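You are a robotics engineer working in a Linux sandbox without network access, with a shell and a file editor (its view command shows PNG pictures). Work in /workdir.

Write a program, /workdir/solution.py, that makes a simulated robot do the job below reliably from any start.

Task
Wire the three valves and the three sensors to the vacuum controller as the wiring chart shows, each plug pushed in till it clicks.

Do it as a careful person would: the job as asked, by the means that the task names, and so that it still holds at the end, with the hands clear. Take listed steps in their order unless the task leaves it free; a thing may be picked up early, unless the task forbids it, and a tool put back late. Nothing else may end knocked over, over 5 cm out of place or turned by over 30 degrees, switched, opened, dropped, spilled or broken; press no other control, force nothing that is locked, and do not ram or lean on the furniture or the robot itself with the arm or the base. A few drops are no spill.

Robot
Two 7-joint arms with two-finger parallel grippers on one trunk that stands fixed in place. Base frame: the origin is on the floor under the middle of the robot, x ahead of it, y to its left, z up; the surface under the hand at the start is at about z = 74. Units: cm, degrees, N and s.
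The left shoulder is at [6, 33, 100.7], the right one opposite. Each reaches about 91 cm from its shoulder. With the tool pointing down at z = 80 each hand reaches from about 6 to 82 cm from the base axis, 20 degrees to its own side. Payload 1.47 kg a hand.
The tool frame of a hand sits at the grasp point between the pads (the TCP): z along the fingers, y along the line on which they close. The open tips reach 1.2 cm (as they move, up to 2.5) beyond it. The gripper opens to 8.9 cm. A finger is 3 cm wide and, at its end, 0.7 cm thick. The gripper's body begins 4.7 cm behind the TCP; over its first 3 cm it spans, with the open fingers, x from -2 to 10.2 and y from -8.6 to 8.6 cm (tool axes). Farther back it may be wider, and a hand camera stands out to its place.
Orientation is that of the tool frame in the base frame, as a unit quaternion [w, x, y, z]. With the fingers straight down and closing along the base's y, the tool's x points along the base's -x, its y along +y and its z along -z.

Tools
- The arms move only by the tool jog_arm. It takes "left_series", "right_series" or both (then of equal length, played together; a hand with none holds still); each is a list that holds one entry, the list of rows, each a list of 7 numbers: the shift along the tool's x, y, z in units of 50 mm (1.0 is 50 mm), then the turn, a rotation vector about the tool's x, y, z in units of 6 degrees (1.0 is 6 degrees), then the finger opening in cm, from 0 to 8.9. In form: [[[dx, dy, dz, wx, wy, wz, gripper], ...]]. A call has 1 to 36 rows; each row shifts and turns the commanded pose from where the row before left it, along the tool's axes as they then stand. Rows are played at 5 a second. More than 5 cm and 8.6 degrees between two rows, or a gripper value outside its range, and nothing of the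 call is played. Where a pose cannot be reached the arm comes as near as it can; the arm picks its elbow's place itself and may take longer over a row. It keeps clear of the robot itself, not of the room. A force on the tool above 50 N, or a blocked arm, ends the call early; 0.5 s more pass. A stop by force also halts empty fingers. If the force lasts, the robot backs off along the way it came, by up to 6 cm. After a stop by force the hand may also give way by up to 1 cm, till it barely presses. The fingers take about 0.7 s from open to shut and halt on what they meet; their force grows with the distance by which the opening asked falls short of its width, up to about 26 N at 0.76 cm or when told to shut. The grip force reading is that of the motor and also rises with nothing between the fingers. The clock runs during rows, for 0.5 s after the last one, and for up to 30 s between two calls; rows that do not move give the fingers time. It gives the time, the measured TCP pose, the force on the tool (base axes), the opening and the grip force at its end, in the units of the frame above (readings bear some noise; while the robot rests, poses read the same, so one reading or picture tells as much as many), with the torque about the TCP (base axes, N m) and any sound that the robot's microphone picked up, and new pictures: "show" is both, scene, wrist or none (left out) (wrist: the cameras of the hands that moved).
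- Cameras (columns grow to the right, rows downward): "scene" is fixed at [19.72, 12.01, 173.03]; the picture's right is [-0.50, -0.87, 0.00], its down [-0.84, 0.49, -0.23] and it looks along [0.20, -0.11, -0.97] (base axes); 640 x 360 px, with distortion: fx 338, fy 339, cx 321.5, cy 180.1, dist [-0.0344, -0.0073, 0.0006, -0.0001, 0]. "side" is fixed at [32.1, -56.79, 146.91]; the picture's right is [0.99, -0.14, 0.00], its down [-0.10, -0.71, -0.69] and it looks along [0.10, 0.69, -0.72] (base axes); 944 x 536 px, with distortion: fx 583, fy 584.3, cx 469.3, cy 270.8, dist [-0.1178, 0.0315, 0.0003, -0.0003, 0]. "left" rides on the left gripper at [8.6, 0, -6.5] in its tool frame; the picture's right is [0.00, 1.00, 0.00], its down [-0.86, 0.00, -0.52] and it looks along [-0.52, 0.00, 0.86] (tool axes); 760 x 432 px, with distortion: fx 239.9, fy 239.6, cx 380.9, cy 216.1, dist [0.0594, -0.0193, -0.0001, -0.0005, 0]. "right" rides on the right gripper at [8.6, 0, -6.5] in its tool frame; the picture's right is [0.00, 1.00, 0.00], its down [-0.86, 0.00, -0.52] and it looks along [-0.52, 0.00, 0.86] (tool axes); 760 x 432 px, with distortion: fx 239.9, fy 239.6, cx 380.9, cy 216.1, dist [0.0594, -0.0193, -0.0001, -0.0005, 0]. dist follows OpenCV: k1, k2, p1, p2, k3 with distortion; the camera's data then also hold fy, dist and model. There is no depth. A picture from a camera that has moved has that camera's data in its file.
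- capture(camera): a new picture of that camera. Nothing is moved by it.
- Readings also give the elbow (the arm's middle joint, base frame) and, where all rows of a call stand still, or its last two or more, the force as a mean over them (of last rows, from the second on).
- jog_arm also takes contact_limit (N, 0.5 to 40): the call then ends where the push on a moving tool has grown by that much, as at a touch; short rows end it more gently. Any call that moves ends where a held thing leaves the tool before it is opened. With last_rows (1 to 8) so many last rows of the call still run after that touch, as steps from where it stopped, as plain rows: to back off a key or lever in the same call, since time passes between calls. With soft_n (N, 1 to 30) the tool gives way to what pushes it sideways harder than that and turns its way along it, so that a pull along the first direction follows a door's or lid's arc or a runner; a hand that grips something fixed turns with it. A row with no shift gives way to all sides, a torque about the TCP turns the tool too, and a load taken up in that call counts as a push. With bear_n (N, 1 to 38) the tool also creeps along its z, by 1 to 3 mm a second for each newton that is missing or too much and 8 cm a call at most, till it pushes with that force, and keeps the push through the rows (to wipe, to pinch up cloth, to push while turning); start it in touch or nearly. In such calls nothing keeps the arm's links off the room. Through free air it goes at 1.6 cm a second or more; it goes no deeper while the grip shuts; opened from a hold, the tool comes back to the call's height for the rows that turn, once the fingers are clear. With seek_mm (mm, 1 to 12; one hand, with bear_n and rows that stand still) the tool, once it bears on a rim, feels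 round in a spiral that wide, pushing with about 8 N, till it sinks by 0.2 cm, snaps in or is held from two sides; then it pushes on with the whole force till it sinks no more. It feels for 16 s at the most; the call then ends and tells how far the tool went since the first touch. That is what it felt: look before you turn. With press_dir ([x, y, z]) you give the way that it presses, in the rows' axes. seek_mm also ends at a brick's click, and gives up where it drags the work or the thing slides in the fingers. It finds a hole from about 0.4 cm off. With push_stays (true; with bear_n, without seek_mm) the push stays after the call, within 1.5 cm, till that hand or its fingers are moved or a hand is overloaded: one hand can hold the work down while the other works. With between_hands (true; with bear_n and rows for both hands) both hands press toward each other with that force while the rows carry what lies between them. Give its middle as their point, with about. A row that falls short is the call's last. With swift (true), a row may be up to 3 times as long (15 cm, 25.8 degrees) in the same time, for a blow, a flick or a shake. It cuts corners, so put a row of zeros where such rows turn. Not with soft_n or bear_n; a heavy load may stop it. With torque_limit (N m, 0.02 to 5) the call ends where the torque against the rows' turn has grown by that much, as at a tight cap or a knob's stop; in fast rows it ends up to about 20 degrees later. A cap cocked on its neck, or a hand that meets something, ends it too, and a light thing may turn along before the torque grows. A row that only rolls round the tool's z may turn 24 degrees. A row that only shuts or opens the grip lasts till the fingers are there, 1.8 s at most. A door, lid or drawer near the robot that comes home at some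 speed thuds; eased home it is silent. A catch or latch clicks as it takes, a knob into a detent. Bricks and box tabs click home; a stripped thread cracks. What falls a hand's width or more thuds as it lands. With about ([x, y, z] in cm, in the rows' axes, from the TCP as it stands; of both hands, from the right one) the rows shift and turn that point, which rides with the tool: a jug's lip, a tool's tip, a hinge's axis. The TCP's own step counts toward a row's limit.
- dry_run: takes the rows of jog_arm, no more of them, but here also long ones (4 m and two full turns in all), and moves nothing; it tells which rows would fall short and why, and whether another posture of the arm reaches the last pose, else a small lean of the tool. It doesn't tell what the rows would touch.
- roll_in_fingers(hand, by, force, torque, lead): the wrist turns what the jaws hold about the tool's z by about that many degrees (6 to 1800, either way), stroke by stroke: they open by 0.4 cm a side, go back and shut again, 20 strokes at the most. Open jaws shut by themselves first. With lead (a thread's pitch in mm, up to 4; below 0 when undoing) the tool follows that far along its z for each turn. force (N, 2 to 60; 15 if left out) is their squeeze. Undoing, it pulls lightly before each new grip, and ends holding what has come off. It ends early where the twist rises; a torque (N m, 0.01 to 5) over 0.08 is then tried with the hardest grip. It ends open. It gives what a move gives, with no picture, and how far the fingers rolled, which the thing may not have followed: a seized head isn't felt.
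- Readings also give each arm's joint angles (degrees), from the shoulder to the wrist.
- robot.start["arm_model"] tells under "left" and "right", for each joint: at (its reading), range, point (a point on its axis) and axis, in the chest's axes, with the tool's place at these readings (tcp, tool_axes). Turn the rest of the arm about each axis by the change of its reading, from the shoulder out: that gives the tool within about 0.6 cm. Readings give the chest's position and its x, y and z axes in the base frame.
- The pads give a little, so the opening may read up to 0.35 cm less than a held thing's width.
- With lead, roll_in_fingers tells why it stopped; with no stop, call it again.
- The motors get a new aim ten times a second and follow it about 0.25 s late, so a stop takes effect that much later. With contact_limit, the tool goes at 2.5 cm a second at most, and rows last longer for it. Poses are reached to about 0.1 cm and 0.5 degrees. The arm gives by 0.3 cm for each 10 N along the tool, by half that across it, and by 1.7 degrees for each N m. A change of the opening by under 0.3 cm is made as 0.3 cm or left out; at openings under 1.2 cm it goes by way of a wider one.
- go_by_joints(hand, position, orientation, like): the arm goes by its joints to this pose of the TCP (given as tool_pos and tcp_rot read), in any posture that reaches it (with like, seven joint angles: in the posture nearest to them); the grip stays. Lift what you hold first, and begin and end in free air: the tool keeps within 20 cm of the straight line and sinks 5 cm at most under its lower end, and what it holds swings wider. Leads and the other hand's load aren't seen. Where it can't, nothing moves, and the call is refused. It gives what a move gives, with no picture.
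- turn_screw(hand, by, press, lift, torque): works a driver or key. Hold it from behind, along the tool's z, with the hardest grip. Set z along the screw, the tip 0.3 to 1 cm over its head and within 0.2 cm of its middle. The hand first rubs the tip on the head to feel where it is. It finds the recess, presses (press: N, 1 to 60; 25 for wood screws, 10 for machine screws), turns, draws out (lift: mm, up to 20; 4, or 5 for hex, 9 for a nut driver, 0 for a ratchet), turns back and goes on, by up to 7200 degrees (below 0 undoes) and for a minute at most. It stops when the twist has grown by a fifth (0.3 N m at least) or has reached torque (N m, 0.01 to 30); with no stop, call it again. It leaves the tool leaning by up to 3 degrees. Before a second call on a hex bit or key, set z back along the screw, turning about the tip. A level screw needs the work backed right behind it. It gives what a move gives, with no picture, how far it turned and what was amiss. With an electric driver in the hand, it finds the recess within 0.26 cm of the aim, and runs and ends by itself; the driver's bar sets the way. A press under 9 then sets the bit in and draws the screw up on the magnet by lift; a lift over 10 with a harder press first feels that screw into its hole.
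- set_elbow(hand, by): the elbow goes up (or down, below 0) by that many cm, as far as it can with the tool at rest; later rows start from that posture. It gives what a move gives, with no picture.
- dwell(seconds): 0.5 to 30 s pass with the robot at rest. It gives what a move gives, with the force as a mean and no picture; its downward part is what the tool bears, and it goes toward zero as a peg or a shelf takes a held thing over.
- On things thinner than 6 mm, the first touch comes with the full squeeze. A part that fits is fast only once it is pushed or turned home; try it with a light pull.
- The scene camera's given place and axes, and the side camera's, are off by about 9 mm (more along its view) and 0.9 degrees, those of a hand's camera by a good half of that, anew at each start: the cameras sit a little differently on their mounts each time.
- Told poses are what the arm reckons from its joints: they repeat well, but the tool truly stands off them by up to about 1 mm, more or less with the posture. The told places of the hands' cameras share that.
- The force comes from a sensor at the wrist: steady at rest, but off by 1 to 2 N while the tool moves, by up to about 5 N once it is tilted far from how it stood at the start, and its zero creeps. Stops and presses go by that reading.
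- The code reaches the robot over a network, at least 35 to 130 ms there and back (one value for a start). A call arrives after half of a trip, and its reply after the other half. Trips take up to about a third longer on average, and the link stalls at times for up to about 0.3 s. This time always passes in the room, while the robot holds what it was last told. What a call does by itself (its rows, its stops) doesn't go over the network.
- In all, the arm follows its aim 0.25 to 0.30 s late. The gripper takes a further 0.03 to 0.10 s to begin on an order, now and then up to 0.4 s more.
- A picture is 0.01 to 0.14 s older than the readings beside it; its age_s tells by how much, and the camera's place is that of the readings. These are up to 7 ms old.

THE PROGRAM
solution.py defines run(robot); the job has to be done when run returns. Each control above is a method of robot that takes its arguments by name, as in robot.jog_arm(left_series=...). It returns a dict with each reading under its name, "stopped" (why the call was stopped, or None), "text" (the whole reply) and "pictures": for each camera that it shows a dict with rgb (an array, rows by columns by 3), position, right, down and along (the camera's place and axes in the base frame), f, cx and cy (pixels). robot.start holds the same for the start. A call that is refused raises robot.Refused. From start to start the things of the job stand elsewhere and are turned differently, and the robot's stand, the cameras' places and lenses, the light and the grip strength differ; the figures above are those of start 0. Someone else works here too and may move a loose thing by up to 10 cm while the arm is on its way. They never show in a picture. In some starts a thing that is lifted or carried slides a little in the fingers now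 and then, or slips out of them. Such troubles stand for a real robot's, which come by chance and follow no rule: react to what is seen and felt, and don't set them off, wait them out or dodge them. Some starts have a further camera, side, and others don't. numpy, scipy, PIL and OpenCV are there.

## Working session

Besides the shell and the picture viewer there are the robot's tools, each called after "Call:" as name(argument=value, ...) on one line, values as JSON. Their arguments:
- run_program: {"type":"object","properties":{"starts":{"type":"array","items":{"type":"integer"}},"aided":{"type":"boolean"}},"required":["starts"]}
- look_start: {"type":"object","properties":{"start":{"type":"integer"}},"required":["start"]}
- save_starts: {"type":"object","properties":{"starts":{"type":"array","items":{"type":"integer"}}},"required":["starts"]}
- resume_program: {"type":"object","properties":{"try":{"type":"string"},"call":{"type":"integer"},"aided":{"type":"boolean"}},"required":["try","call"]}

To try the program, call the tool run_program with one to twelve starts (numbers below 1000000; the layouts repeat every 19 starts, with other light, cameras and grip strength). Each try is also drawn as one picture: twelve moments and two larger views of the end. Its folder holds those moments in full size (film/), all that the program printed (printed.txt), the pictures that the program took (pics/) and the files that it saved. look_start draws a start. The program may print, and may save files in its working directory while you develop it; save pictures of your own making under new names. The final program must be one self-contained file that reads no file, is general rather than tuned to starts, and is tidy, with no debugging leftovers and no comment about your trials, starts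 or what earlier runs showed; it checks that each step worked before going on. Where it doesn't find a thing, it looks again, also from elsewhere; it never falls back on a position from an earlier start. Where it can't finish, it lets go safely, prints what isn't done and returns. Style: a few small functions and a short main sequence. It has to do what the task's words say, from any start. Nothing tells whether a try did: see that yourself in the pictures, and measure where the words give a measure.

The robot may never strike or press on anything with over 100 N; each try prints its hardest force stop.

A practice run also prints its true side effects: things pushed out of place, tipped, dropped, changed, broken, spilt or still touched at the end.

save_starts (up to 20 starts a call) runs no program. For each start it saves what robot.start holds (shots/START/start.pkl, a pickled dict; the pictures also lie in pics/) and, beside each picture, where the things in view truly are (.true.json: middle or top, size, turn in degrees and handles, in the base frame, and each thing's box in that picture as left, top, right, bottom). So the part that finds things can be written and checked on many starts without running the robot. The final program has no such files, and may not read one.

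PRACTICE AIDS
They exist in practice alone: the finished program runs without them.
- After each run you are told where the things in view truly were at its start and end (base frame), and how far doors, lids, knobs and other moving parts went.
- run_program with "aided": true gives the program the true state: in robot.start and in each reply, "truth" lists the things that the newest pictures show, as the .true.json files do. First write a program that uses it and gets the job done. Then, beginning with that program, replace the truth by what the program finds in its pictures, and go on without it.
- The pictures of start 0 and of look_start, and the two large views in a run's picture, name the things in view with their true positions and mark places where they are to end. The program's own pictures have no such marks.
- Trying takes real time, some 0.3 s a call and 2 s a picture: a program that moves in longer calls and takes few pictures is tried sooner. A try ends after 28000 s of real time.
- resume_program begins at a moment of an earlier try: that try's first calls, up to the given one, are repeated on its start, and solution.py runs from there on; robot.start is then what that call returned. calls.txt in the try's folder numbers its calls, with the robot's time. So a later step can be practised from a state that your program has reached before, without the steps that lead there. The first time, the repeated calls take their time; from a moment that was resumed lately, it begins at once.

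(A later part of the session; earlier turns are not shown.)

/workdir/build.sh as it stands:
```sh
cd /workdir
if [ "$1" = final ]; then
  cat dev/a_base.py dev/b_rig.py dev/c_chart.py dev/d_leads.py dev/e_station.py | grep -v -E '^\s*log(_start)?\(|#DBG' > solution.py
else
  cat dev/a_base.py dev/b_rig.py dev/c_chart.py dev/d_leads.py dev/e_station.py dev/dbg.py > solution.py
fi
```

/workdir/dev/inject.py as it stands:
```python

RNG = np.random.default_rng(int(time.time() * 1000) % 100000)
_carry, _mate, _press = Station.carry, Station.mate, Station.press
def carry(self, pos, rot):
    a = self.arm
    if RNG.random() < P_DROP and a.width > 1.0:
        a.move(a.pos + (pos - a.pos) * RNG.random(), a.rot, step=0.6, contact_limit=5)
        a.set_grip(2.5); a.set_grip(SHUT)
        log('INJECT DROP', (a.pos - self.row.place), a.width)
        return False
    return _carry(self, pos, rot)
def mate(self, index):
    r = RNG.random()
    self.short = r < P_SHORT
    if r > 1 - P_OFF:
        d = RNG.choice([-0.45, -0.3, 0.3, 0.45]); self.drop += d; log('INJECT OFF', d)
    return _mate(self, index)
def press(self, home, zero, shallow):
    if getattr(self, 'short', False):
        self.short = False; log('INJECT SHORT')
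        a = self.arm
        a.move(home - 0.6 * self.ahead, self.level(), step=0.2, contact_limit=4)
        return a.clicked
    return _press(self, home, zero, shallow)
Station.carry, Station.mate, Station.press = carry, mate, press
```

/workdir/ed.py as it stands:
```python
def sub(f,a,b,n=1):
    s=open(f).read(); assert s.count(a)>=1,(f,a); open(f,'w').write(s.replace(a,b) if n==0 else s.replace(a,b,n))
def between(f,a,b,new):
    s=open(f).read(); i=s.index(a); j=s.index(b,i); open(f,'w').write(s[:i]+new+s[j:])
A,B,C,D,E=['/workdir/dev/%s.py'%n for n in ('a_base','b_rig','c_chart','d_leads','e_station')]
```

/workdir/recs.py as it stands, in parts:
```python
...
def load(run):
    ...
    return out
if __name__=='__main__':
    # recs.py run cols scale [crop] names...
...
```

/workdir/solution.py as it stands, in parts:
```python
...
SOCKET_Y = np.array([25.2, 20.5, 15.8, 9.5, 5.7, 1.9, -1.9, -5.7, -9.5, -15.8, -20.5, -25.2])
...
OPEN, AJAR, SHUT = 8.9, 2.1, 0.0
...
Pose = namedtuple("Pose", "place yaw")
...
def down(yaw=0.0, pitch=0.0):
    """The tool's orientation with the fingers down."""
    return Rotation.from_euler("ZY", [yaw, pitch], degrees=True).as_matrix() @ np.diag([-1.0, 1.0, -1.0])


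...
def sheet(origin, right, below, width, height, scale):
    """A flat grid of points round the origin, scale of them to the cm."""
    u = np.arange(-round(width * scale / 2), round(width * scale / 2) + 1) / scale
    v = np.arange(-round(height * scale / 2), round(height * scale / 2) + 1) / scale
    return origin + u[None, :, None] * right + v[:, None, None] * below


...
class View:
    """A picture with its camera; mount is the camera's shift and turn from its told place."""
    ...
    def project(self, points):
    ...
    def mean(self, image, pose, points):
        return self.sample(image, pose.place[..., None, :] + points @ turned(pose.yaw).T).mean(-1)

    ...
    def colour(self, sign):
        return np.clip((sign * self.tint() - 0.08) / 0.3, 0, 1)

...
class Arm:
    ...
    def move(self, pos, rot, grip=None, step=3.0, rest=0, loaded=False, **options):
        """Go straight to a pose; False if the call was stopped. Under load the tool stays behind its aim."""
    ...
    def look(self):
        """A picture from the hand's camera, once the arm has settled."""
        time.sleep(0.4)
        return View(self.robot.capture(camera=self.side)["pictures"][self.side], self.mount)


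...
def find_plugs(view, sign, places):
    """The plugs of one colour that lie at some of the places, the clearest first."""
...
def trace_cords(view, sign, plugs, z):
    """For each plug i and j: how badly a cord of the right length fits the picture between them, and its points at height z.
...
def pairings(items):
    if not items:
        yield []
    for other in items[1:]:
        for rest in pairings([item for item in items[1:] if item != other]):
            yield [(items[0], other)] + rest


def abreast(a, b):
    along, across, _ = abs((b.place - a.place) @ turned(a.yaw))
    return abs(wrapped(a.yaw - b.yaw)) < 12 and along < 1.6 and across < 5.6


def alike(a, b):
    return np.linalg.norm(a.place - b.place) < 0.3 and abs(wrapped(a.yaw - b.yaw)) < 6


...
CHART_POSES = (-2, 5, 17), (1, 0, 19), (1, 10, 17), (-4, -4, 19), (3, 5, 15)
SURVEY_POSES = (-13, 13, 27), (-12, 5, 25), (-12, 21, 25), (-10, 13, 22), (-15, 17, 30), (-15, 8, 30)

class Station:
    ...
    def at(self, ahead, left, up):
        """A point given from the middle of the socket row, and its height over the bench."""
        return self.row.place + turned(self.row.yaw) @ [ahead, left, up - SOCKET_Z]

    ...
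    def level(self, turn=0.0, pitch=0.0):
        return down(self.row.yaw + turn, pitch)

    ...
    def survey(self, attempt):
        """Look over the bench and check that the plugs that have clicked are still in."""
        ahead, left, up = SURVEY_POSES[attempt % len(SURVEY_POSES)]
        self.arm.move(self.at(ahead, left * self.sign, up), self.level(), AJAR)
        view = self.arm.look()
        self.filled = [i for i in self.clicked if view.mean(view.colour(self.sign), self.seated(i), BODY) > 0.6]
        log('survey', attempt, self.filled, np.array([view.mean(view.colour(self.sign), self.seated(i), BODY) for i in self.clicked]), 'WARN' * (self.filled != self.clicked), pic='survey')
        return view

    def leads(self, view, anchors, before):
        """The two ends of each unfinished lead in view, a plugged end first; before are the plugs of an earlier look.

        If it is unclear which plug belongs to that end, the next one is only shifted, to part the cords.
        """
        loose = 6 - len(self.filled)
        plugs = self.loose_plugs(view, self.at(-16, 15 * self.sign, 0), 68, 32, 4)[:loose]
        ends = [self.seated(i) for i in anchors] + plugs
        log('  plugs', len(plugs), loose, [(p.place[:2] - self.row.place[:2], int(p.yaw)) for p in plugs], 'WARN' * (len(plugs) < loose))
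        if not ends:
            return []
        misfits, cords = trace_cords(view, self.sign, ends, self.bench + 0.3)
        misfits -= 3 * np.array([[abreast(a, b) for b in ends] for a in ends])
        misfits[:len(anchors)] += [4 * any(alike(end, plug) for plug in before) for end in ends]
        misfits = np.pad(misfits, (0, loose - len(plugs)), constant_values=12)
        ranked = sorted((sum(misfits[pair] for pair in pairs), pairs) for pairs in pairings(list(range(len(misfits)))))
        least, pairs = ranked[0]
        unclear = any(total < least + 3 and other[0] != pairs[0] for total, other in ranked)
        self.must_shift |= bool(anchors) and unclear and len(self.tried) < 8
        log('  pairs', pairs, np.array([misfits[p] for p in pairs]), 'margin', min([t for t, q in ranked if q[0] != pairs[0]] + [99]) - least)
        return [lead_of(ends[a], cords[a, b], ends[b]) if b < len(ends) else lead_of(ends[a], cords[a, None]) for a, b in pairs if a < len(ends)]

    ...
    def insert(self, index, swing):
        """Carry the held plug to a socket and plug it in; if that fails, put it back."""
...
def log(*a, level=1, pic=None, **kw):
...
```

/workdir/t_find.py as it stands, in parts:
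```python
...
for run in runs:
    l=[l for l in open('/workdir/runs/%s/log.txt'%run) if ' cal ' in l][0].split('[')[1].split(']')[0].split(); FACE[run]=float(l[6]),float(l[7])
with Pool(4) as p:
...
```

View /workdir/v/z.png

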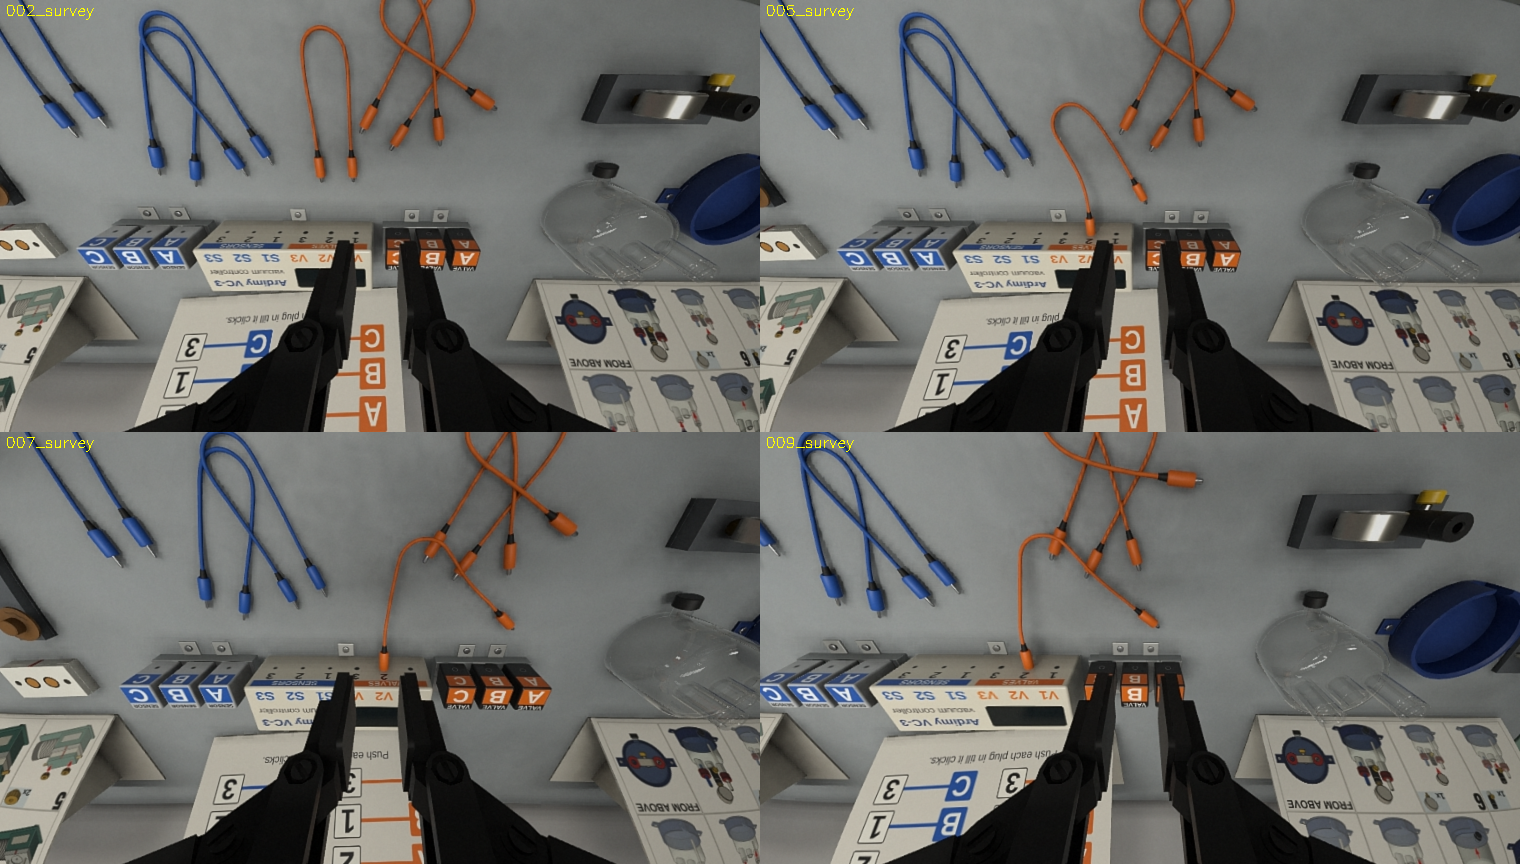

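```bash
cd /workdir; python3 - <<'E'
from recs import load
R=load('027_start50')
for t in R[6]['truth']: print({k:v for k,v in t.items() if k not in('box','size')})
E
ls -d runs/*/recs.pkl | wc -l; nproc; cat t_pl.py | head -30
```

```text
{'name': 'orange lead', 'centre': [41.6, 12.1, 75.9], 'corners': [[37.0, 13.1, 75.5], [38.0, 8.6, 75.6], [49.6, 6.7, 77.5], [45.3, 21.6, 75.1]], 'top_z': 77.5}
{'name': 'orange plug', 'centre': [46.8, 23.2, 74.8], 'yaw': 138.0, 'tilt': 82, 'foot_top_z': [73.9, 75.8]}
{'name': 'orange plug', 'centre': [51.8, 6.7, 77.6], 'yaw': 90.0, 'tilt': 91, 'foot_top_z': [76.9, 78.3]}
{'name': 'orange lead', 'centre': [30.4, 19.3, 74.3], 'corners': [[24.9, 20.7, 74.2], [35.3, 13.6, 74.7], [37.5, 17.6, 74.7], [26.8, 23.5, 74.2]], 'top_z': 74.7}
{'name': 'orange plug', 'centre': [39.4, 16.5, 74.7], 'yaw': 59.0, 'tilt': 90, 'foot_top_z': [73.9, 75.4]}
{'name': 'orange plug', 'centre': [37.2, 12.5, 74.7], 'yaw': 60.0, 'tilt': 90, 'foot_top_z': [74.0, 75.3]}
{'name': 'orange lead', 'centre': [30.2, 18.6, 74.9], 'corners': [[25.2, 16.0, 74.6], [26.9, 14.1, 75.1], [36.4, 21.0, 74.6], [34.2, 24.4, 74.6]], 'top_z': 75.4}
{'name': 'orange plug', 'centre': [35.2, 26.3, 74.6], 'yaw': -29.0, 'tilt': 90, 'foot_top_z': [73.8, 75.4]}
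{'name': 'orange plug', 'centre': [38.5, 21.5, 74.6], 'yaw': -76.0, 'tilt': 90, 'foot_top_z': [73.8, 75.4]}
{'name': 'blue lead', 'centre': [33.6, -7.6, 74.5], 'corners': [[27.9, -8.5, 74.3], [29.1, -11.3, 74.6], [40.9, -6.7, 74.7], [39.2, -2.8, 74.7]], 'top_z': 74.7}
{'name': 'blue plug', 'centre': [41.4, -1.9, 74.7], 'yaw': 113.0, 'tilt': 90, 'foot_top_z': [74.0, 75.4]}
{'name': 'blue plug', 'centre': [43.1, -5.8, 74.7], 'yaw': 111.0, 'tilt': 89, 'foot_top_z': [73.9, 75.5]}
{'name': 'blue lead', 'centre': [35.0, -11.0, 74.3], 'corners': [[29.4, -11.1, 74.2], [40.8, -15.5, 74.6], [42.5, -11.0, 74.6], [30.3, -7.7, 74.2]], 'top_z': 74.7}
{'name': 'blue plug', 'centre': [44.8, -11.7, 74.6], 'yaw': 72.0, 'tilt': 90, 'foot_top_z': [74.0, 75.3]}
{'name': 'blue plug', 'centre': [43.1, -16.1, 74.6], 'yaw': 76.0, 'tilt': 90, 'foot_top_z': [74.0, 75.3]}
{'name': 'blue lead', 'centre': [28.4, -25.7, 74.3], 'corners': [[22.9, -25.3, 74.2], [23.5, -28.7, 74.2], [35.8, -26.0, 74.6], [34.6, -21.6, 74.6]], 'top_z': 74.7}
54
2
import pickle,time,json,sys
exec(''.join(open(f'dev/core{i}.py').read() for i in (1,2,3)))
np.set_printoptions(precision=1, suppress=True,linewidth=220)
cal=pickle.load(open('cal.pkl','rb'))
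name=sys.argv[1]; ims=[]
for s in (4,6,7,8,11,12,15,16):
  L=pickle.load(open(f'runs/006_start{s}/log.pkl','rb'))
  T=json.load(open(f'shots/{s}/pics/000_scene.true.json'))['things']
  TP=np.array([t['centre']+[t['yaw']-90] for t in T if 'plug' in t['name']])
  for h,sg in (('left',1),('right',-1)):
    q=cal[s,h]; v=View(L[f'{h}_{name}']['pic'],q[:6]); t=time.time()
    places=sheet(np.array([q[6]-16,q[7]+sg*13,74.65]),-Y,-X,56,31,4)
    P=find_plugs(v,sg,places); t1=time.time()-t
    sc=np.array([p[0] for p in P]); P=P[:6]
    yaws=np.array([p[2] for p in P],float); mids=np.array([p[1] for p in P])
    C,lens=trace_costs(v,sg,mids-TAIL*heading(yaws)-.25*Z,yaws,74.3)
    R=sorted((sum(C[a] for a in pr),pr) for pr in pairings(list(range(len(P)))))
    idx=[int(np.linalg.norm(TP[:,:2]-m[:2],axis=1).argmin()) if np.linalg.norm(TP[:,:2]-m[:2],axis=1).min()<1 else 10 for m in mids]
    print(s,h[0],(sc*100).astype(int),'pairs',[(idx[a],idx[b]) for a,b in R[0][1]],'cost',np.array([C[a] for a in R[0][1]]),'len',np.array([lens[a] for a in R[0][1]]),'margin %.1f'%(R[1][0]-R[0][0]),'t %.1f %.1f'%(t1,time.time()-t))
```

```bash
cd /workdir; cat > t_pair.py <<'E'
# misfit matrices of all logged surveys with an anchor, against the truth
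import sys, glob, pickle, numpy as np
sys.path.insert(0,'/workdir')
from recs import load
import solution as S
S.log=lambda *a,**k: None
from multiprocessing import Pool
def one(run):
    out=[]; before=[]
    l=[l for l in open('/workdir/runs/%s/log.txt'%run) if ' cal ' in l]
    if not l: return out
    l=l[0].split('[')[1].split(']')[0].split(); fx,fy=float(l[6]),float(l[7])
    for r in load(run):
        if 'survey' not in r['name'] or not r['truth']: continue
        sign=1 if r['pos'][1]-fy>0 else -1
        T=[np.array(t['centre']) for t in r['truth'] if t['name']==('orange' if sign>0 else 'blue')+' plug']
        if sign>0 and len(T)<6 or sign<0 and len(T)<4: continue
        seated=[t[2]>77.2 and t[0]>fx-2 for t in T]
        v=S.View(r['pic'],r['mount'])
        P=S.sheet(np.array([fx-16,fy+15*sign,74.65]),-S.Y,-S.X,68,32,4); P=P[P[...,0]<fx-1.8]
        anchors=[k for k in range(len(T)) if seated[k] and not seated[k^1]]
        got=S.find_plugs(v,sign,P)
        nseat=sum(seated)
        if sign<0:
            extra=[y for y in S.SOCKET_Y[6:] if v.mean(v.colour(sign),S.Pose(np.array([fx-1.3,fy+y,77.55]),0),S.BODY)>0.6 and not any(s and abs(t[1]-fy-y)<1 for s,t in zip(seated,T))]
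            nseat+=len(extra)
        got=got[:6-nseat]
        if not anchors:
            if sign>0 or len(extra)!=1: before=got; continue
            A=S.Pose(np.array([fx-1.3,fy+extra[0],77.55]),0.); partner=-1
        else:
            A=S.Pose(np.array([fx-1.3,T[anchors[0]][1],77.55]),0.); partner=anchors[0]^1
        ends=[A]+got
        ids=[min(range(len(T)),key=lambda k:np.linalg.norm(T[k]-g.place)) if min(np.linalg.norm(t-g.place) for t in T)<1 else -1 for g in got]
        true=1+ids.index(partner) if partner in ids else None
        M,_=S.trace_cords(v,sign,ends,74.3)
        out.append(dict(run=run,name=r['name'],M=M,ids=ids,true=true,loose=6-nseat,ends=[tuple(e) for e in ends],still=[any(S.alike(e,p) for p in before) for e in ends]))
    return out
if __name__=='__main__':
    runs=[d.split('/')[-2] for p in sys.argv[2:] for d in sorted(glob.glob('/workdir/runs/%s*_start*/recs.pkl'%p))]
    with Pool(2) as p: R=sum(p.map(one,runs,chunksize=1),[])
    pickle.dump(R,open(sys.argv[1],'wb')); print(len(R))
E
ls -d runs/*/recs.pkl | cut -d/ -f2 | cut -c1-3 | uniq -c; time timeout 570 python3 t_pair.py pair1.pkl 027 025 024 023 022 021
```

```text
      2 007
      3 011
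      6 012
      5 013
      8 014
      1 019
      1 020
      8 021
      1 023
      1 024
     10 025
      6 027
      2 029
315
real	3m31.093s
user	6m52.229s
sys	0m1.265s
```

```bash
cd /workdir; cat > t_pair2.py <<'E'
import pickle,sys,numpy as np
import solution as S
np.set_printoptions(precision=1,suppress=True,linewidth=200)
R=pickle.load(open(sys.argv[1],'rb'))
n=0; own=[]
for r in R:
    ends=[S.Pose(*e) for e in r['ends']]; raw=r['M']; M=raw.copy()
    M-=3*np.array([[S.abreast(a,b) for b in ends] for a in ends])
    M[0]+=4*np.array(r['still'])
    M=np.pad(M,(0,r['loose']+1-len(ends)),constant_values=12)
    if len(M)%2: continue
    ranked=sorted((sum(M[p] for p in pairs),pairs) for pairs in S.pairings(list(range(len(M)))))
    least,pairs=ranked[0]; margin=min([t for t,q in ranked if q[0]!=pairs[0]]+[99+least])-least
    g=pairs[0][1]; o=1+M[0,1:].argmin(); t=r['true']
    if t is not None: own.append(raw[0,t])
    ok=g==t or (t is None and g>=len(ends))
    if not ok or o!=g or margin<6:
        print(r['run'],r['name'],'OK ' if ok else 'BAD','true',t,'glob',g,'own',o,'margin %.1f'%margin,M[0,1:],[round(M[p],1) for p in pairs])
print(len(R),np.percentile(own,[10,50,75,90,95,99]))
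E
python3 t_pair2.py pair1.pkl
```

```text
027_start41 036_survey OK  true None glob 5 own 4 margin 7.0 [29.  29.  29.  11.9 12. ] [np.float64(12.0), np.float64(22.0), np.float64(-0.1)]
027_start41 079_survey BAD true None glob 3 own 3 margin 51.1 [29.  29.   3.1] [np.float64(3.1), np.float64(-0.1)]
027_start41 081_survey BAD true None glob 3 own 3 margin 46.1 [29.  29.   2.6] [np.float64(2.6), np.float64(2.2)]
027_start41 083_survey BAD true None glob 3 own 3 margin 24.2 [25.  29.   3.8] [np.float64(3.8), np.float64(22.0)]
027_start50 007_survey BAD true 3 glob 1 own 3 margin 1.8 [10.  13.1  2.2 29.  29. ] [np.float64(10.0), np.float64(6.4), np.float64(22.0)]
027_start50 009_survey BAD true 1 glob 3 own 1 margin 6.0 [ 2.5 12.9  7.1 29.  29. ] [np.float64(7.1), np.float64(7.6), np.float64(22.0)]
025_start23 007_survey BAD true None glob 1 own 1 margin 46.6 [ 3.4 29.  29.  25.  29. ] [np.float64(3.4), np.float64(3.2), np.float64(0.0)]
025_start30 025_survey OK  true 4 glob 4 own 4 margin 0.3 [29.  29.   4.5  4.2  4.2] [np.float64(4.2), np.float64(-0.2), np.float64(4.0)]
025_start30 027_survey OK  true 4 glob 4 own 4 margin 0.3 [29.  29.   4.5  4.2  4.3] [np.float64(4.2), np.float64(0.1), np.float64(4.2)]
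025_start30 041_survey OK  true 3 glob 3 own 4 margin 6.5 [29.  29.  25.  12.7 25. ] [np.float64(25.0), np.float64(0.2), np.float64(6.2)]
021_start11 025_survey OK  true 3 glob 3 own 3 margin 4.0 [29.  29.   2.4  7.5  3.9] [np.float64(2.4), np.float64(0.0), np.float64(3.7)]
315 [ 1.8  2.6  3.4  5.6  9.5 25. ]
```

```bash
cd /workdir; cat > /tmp/e.py <<'E'
from ed import *
sub(E,'SURVEY_POSES = (-13, 13, 27), (-12, 5, 25), (-12, 21, 25), (-10, 13, 22), (-15, 17, 30), (-15, 8, 30)','SURVEY_POSES = (-11.5, 13, 26), (-12, 7, 27), (-12, 19, 27), (-10, 11, 23), (-14, 17, 31), (-14, 9, 31)')
sub(E,'self.arm.move(self.at(ahead, left * self.sign, up), self.level(), AJAR)\n        view = self.arm.look()\n        self.filled','self.arm.move(self.at(ahead, left * self.sign, up), self.level(0, 12), OPEN)\n        view = self.arm.look()\n        self.filled')
sub(E,'''        unclear = any(total < least + 3 and other[0] != pairs[0] for total, other in ranked)
''','''        margin = 3 if misfits[pairs[0]] <= min(misfits[0].min(), 12) else 12
        unclear = any(total < least + margin and other[0] != pairs[0] for total, other in ranked)
''')
sub(E,"+ [99]) - least)","+ [99]) - least, 'WARN UNCLEAR' * (bool(anchors) and unclear))")
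sub(E,'self.at(-16, 15 * self.sign, 0), 68, 32, 4)','self.at(-17, 15 * self.sign, 0), 68, 32, 4)')
E
PYTHONPATH=. python3 /tmp/e.py; sh build.sh; python3 - <<'E'
import numpy as np, solution as S
from recs import load
p=load('027_start50')[1]['pic']
for a,l,u in S.SURVEY_POSES:
    R=S.down(0,12); pos=np.array([a,l,u])+R@[8.6,0,-6.5]
    v=S.View(dict(p,position=pos,right=R@[0,1,0],down=R@[-.856,0,-.517],along=R@[-.517,0,.856]),np.zeros(6))
    xs=np.arange(-45,0,.1); r=v.project(np.c_[xs,0*xs+l,0*xs+.3])[:,1]
    print((a,l,u),'back edge %.1f'%xs[r>0][0],'seated rows',v.project([[-2.5,l,3.55],[0,l,3.55]])[:,1].round(),'px/cm',(v.project([-15,l+1,.6])-v.project([-15,l,.6]))[0].round(1))
E
(echo "P_DROP, P_SHORT, P_OFF = 0.06, 0.15, 0.1"; cat dev/inject.py) >> solution.py
```

```text
(-11.5, 13, 26) back edge -32.2 seated rows [252. 268.] px/cm 7.3
(-12, 7, 27) back edge -33.1 seated rows [252. 267.] px/cm 7.1
(-12, 19, 27) back edge -33.1 seated rows [252. 267.] px/cm 7.1
(-10, 11, 23) back edge -29.4 seated rows [253. 270.] px/cm 8.2
(-14, 17, 31) back edge -36.7 seated rows [252. 265.] px/cm 6.3
(-14, 9, 31) back edge -36.7 seated rows [252. 265.] px/cm 6.3
```

Call:
run_program(starts=[41,50,31,60], aided=true)

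```text
start 41: the program ran to its end; ended at 1453 s after 689 calls; force stops 0; side effects: none; picture: runs/030_start41/film.png
truly, at the start (base frame, cm): orange lead middle [38.0, 3.6, 74.3]; orange plug middle [47.2, 6.1, 74.6], turned 91.0 degrees; orange plug middle [47.3, 1.5, 74.6], turned 91.0 degrees; orange lead middle [42.3, 12.2, 74.3]; orange plug middle [50.0, 17.7, 74.6], turned 112.0 degrees; orange plug middle [51.7, 13.4, 74.6], turned 112.0 degrees; orange lead middle [43.4, 29.7, 74.3]; orange plug middle [52.6, 27.4, 74.6], turned 62.0 degrees; orange plug middle [50.5, 23.4, 74.6], turned 62.0 degrees; blue lead middle [40.5, -6.7, 74.3]; blue plug middle [49.2, -2.3, 74.6], turned 103.0 degrees; blue plug middle [50.3, -6.8, 74.6], turned 103.0 degrees; blue lead middle [38.3, -14.0, 74.3]; blue plug middle [47.6, -11.4, 74.6], turned 92.0 degrees; blue plug middle [47.8, -16.0, 74.6], turned 92.0 degrees; blue lead middle [42.5, -28.3, 74.3]
truly, at the end (base frame, cm): orange lead middle [36.4, 5.3, 74.3]; orange plug middle [46.2, 5.9, 74.7], turned 83.0 degrees; orange plug middle [44.1, -0.5, 74.7], turned 68.0 degrees; orange lead middle [49.5, 15.6, 77.0]; orange plug middle [56.6, 26.1, 77.6], turned 92.0 degrees; orange plug middle [56.2, 6.7, 77.7], turned 91.0 degrees; orange lead middle [48.0, 16.3, 75.8]; orange plug middle [56.8, 21.5, 77.6], turned 90.0 degrees; orange plug middle [56.7, 10.5, 77.5], turned 89.0 degrees; blue lead middle [48.9, -10.1, 76.6]; blue plug middle [57.0, -0.9, 77.6], turned 90.0 degrees; blue plug middle [57.0, -19.5, 77.6], turned 90.0 degrees; blue lead middle [47.9, -9.7, 76.1]; blue plug middle [57.0, -4.7, 77.6], turned 91.0 degrees; blue plug middle [57.0, -14.8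, 77.6], turned 89.0 degrees; blue lead middle [48.4, -16.3, 76.5]
The valves are not wired: 3 of their 6 plugs are not in

start 50: the program ran to its end; ended at 1095 s after 551 calls; force stops 0; side effects: none; picture: runs/030_start50/film.png
truly, at the start (base frame, cm): orange lead middle [34.6, 7.6, 74.3]; orange plug middle [43.8, 10.1, 74.6], turned 91.0 degrees; orange plug middle [43.8, 5.5, 74.6], turned 91.0 degrees; orange lead middle [30.4, 19.3, 74.3]; orange plug middle [39.4, 16.6, 74.6], turned 59.0 degrees; orange plug middle [37.2, 12.5, 74.6], turned 60.0 degrees; orange lead middle [30.2, 18.6, 74.9]; orange plug middle [35.2, 26.3, 74.6], turned -29.0 degrees; orange plug middle [38.5, 21.5, 74.6], turned -76.0 degrees; blue lead middle [33.6, -7.6, 74.5]; blue plug middle [41.4, -1.9, 74.7], turned 113.0 degrees; blue plug middle [43.1, -5.8, 74.7], turned 111.0 degrees; blue lead middle [35.0, -11.0, 74.3]; blue plug middle [44.8, -11.7, 74.6], turned 72.0 degrees; blue plug middle [43.1, -16.1, 74.6], turned 76.0 degrees; blue lead middle [28.4, -25.7, 74.3]
truly, at the end (base frame, cm): orange lead middle [44.0, 16.4, 76.3]; orange plug middle [51.7, 26.1, 77.6], turned 93.0 degrees; orange plug middle [51.7, 6.8, 77.6], turned 87.0 degrees; orange lead middle [43.2, 9.8, 76.3]; orange plug middle [51.7, 16.8, 77.6], turned 91.0 degrees; orange plug middle [51.8, 2.9, 77.6], turned 89.0 degrees; orange lead middle [42.9, 16.0, 76.8]; orange plug middle [51.7, 10.5, 77.7], turned -89.0 degrees; orange plug middle [51.8, 21.5, 77.6], turned -90.0 degrees; blue lead middle [43.9, -10.8, 76.7]; blue plug middle [52.0, -19.5, 77.6], turned -90.0 degrees; blue plug middle [51.9, -0.9, 77.6], turned -89.0 degrees; blue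 lead middle [42.8, -9.7, 76.0]; blue plug middle [51.9, -4.7, 77.6], turned 90.0 degrees; blue plug middle [51.9, -14.8, 77.6], turned 90.0 degrees; blue lead middle [43.4, -16.3, 76.5]

start 31: the program ran to its end; ended at 1291 s after 628 calls; force stops 0; side effects: none; picture: runs/030_start31/film.png
truly, at the start (base frame, cm): orange lead middle [34.6, 7.6, 74.3]; orange plug middle [43.8, 10.1, 74.6], turned 91.0 degrees; orange plug middle [43.8, 5.5, 74.6], turned 91.0 degrees; orange lead middle [30.4, 19.3, 74.3]; orange plug middle [39.4, 16.6, 74.6], turned 59.0 degrees; orange plug middle [37.2, 12.5, 74.6], turned 60.0 degrees; orange lead middle [30.2, 18.6, 74.9]; orange plug middle [35.2, 26.3, 74.6], turned -29.0 degrees; orange plug middle [38.5, 21.5, 74.6], turned -76.0 degrees; blue lead middle [33.6, -7.6, 74.5]; blue plug middle [41.4, -1.9, 74.7], turned 113.0 degrees; blue plug middle [43.1, -5.8, 74.7], turned 111.0 degrees; blue lead middle [35.0, -11.0, 74.3]; blue plug middle [44.8, -11.7, 74.6], turned 72.0 degrees; blue plug middle [43.1, -16.1, 74.6], turned 76.0 degrees; blue lead middle [28.4, -25.7, 74.3]
truly, at the end (base frame, cm): orange lead middle [43.2, 9.8, 75.9]; orange plug middle [51.7, 16.8, 77.6], turned 91.0 degrees; orange plug middle [51.7, 3.0, 77.5], turned 89.0 degrees; orange lead middle [44.0, 16.9, 76.5]; orange plug middle [51.6, 26.1, 77.6], turned 92.0 degrees; orange plug middle [51.7, 6.8, 77.6], turned 87.0 degrees; orange lead middle [42.9, 16.7, 76.6]; orange plug middle [51.7, 10.6, 77.5], turned -91.0 degrees; orange plug middle [51.6, 21.5, 77.6], turned -90.0 degrees; blue lead middle [47.4, -12.0, 76.9]; blue plug middle [52.0, -19.5, 77.6], turned -90.0 degrees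; blue plug middle [51.9, -0.9, 77.6], turned -88.0 degrees; blue lead middle [43.5, -11.8, 75.8]; blue plug middle [52.0, -4.7, 77.6], turned 90.0 degrees; blue plug middle [52.0, -14.8, 77.6], turned 90.0 degrees; blue lead middle [43.4, -16.3, 76.8]

start 60: the program ran to its end; ended at 1408 s after 694 calls; force stops 0; side effects: none; picture: runs/030_start60/film.png
truly, at the start (base frame, cm): orange lead middle [38.0, 3.6, 74.3]; orange plug middle [47.2, 6.1, 74.6], turned 91.0 degrees; orange plug middle [47.3, 1.5, 74.6], turned 91.0 degrees; orange lead middle [42.3, 12.2, 74.3]; orange plug middle [50.0, 17.7, 74.6], turned 112.0 degrees; orange plug middle [51.7, 13.4, 74.6], turned 112.0 degrees; orange lead middle [43.4, 29.7, 74.3]; orange plug middle [52.6, 27.5, 74.6], turned 62.0 degrees; orange plug middle [50.5, 23.4, 74.6], turned 62.0 degrees; blue lead middle [40.5, -6.7, 74.3]; blue plug middle [49.2, -2.3, 74.6], turned 103.0 degrees; blue plug middle [50.3, -6.8, 74.6], turned 103.0 degrees; blue lead middle [38.3, -14.0, 74.3]; blue plug middle [47.6, -11.4, 74.6], turned 92.0 degrees; blue plug middle [47.8, -16.0, 74.6], turned 92.0 degrees; blue lead middle [42.5, -28.3, 74.3]
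truly, at the end (base frame, cm): orange lead middle [48.2, 10.0, 76.1]; orange plug middle [56.8, 16.8, 77.6], turned 91.0 degrees; orange plug middle [56.7, 2.9, 77.5], turned 91.0 degrees; orange lead middle [49.4, 15.9, 76.4]; orange plug middle [56.7, 26.2, 77.6], turned 92.0 degrees; orange plug middle [56.7, 6.7, 77.5], turned 91.0 degrees; orange lead middle [48.0, 15.4, 75.9]; orange plug middle [56.7, 21.5, 77.5], turned 91.0 degrees; orange plug middle [56.7, 10.6, 77.6], turned 89.0 degrees; blue lead middle [49.0, -10.2, 76.3]; blue plug middle [57.0, -0.9, 77.6], turned 91.0 degrees; blue plug middle [57.0, -19.5, 77.6], turned 90.0 degrees; blue lead middle [47.9, -9.8, 76.0]; blue plug middle [56.9, -4.7, 77.6], turned 90.0 degrees; blue plug middle [57.0, -14.8, 77.6], turned 90.0 degrees; blue lead middle [48.4, -16.3, 76.3]
```

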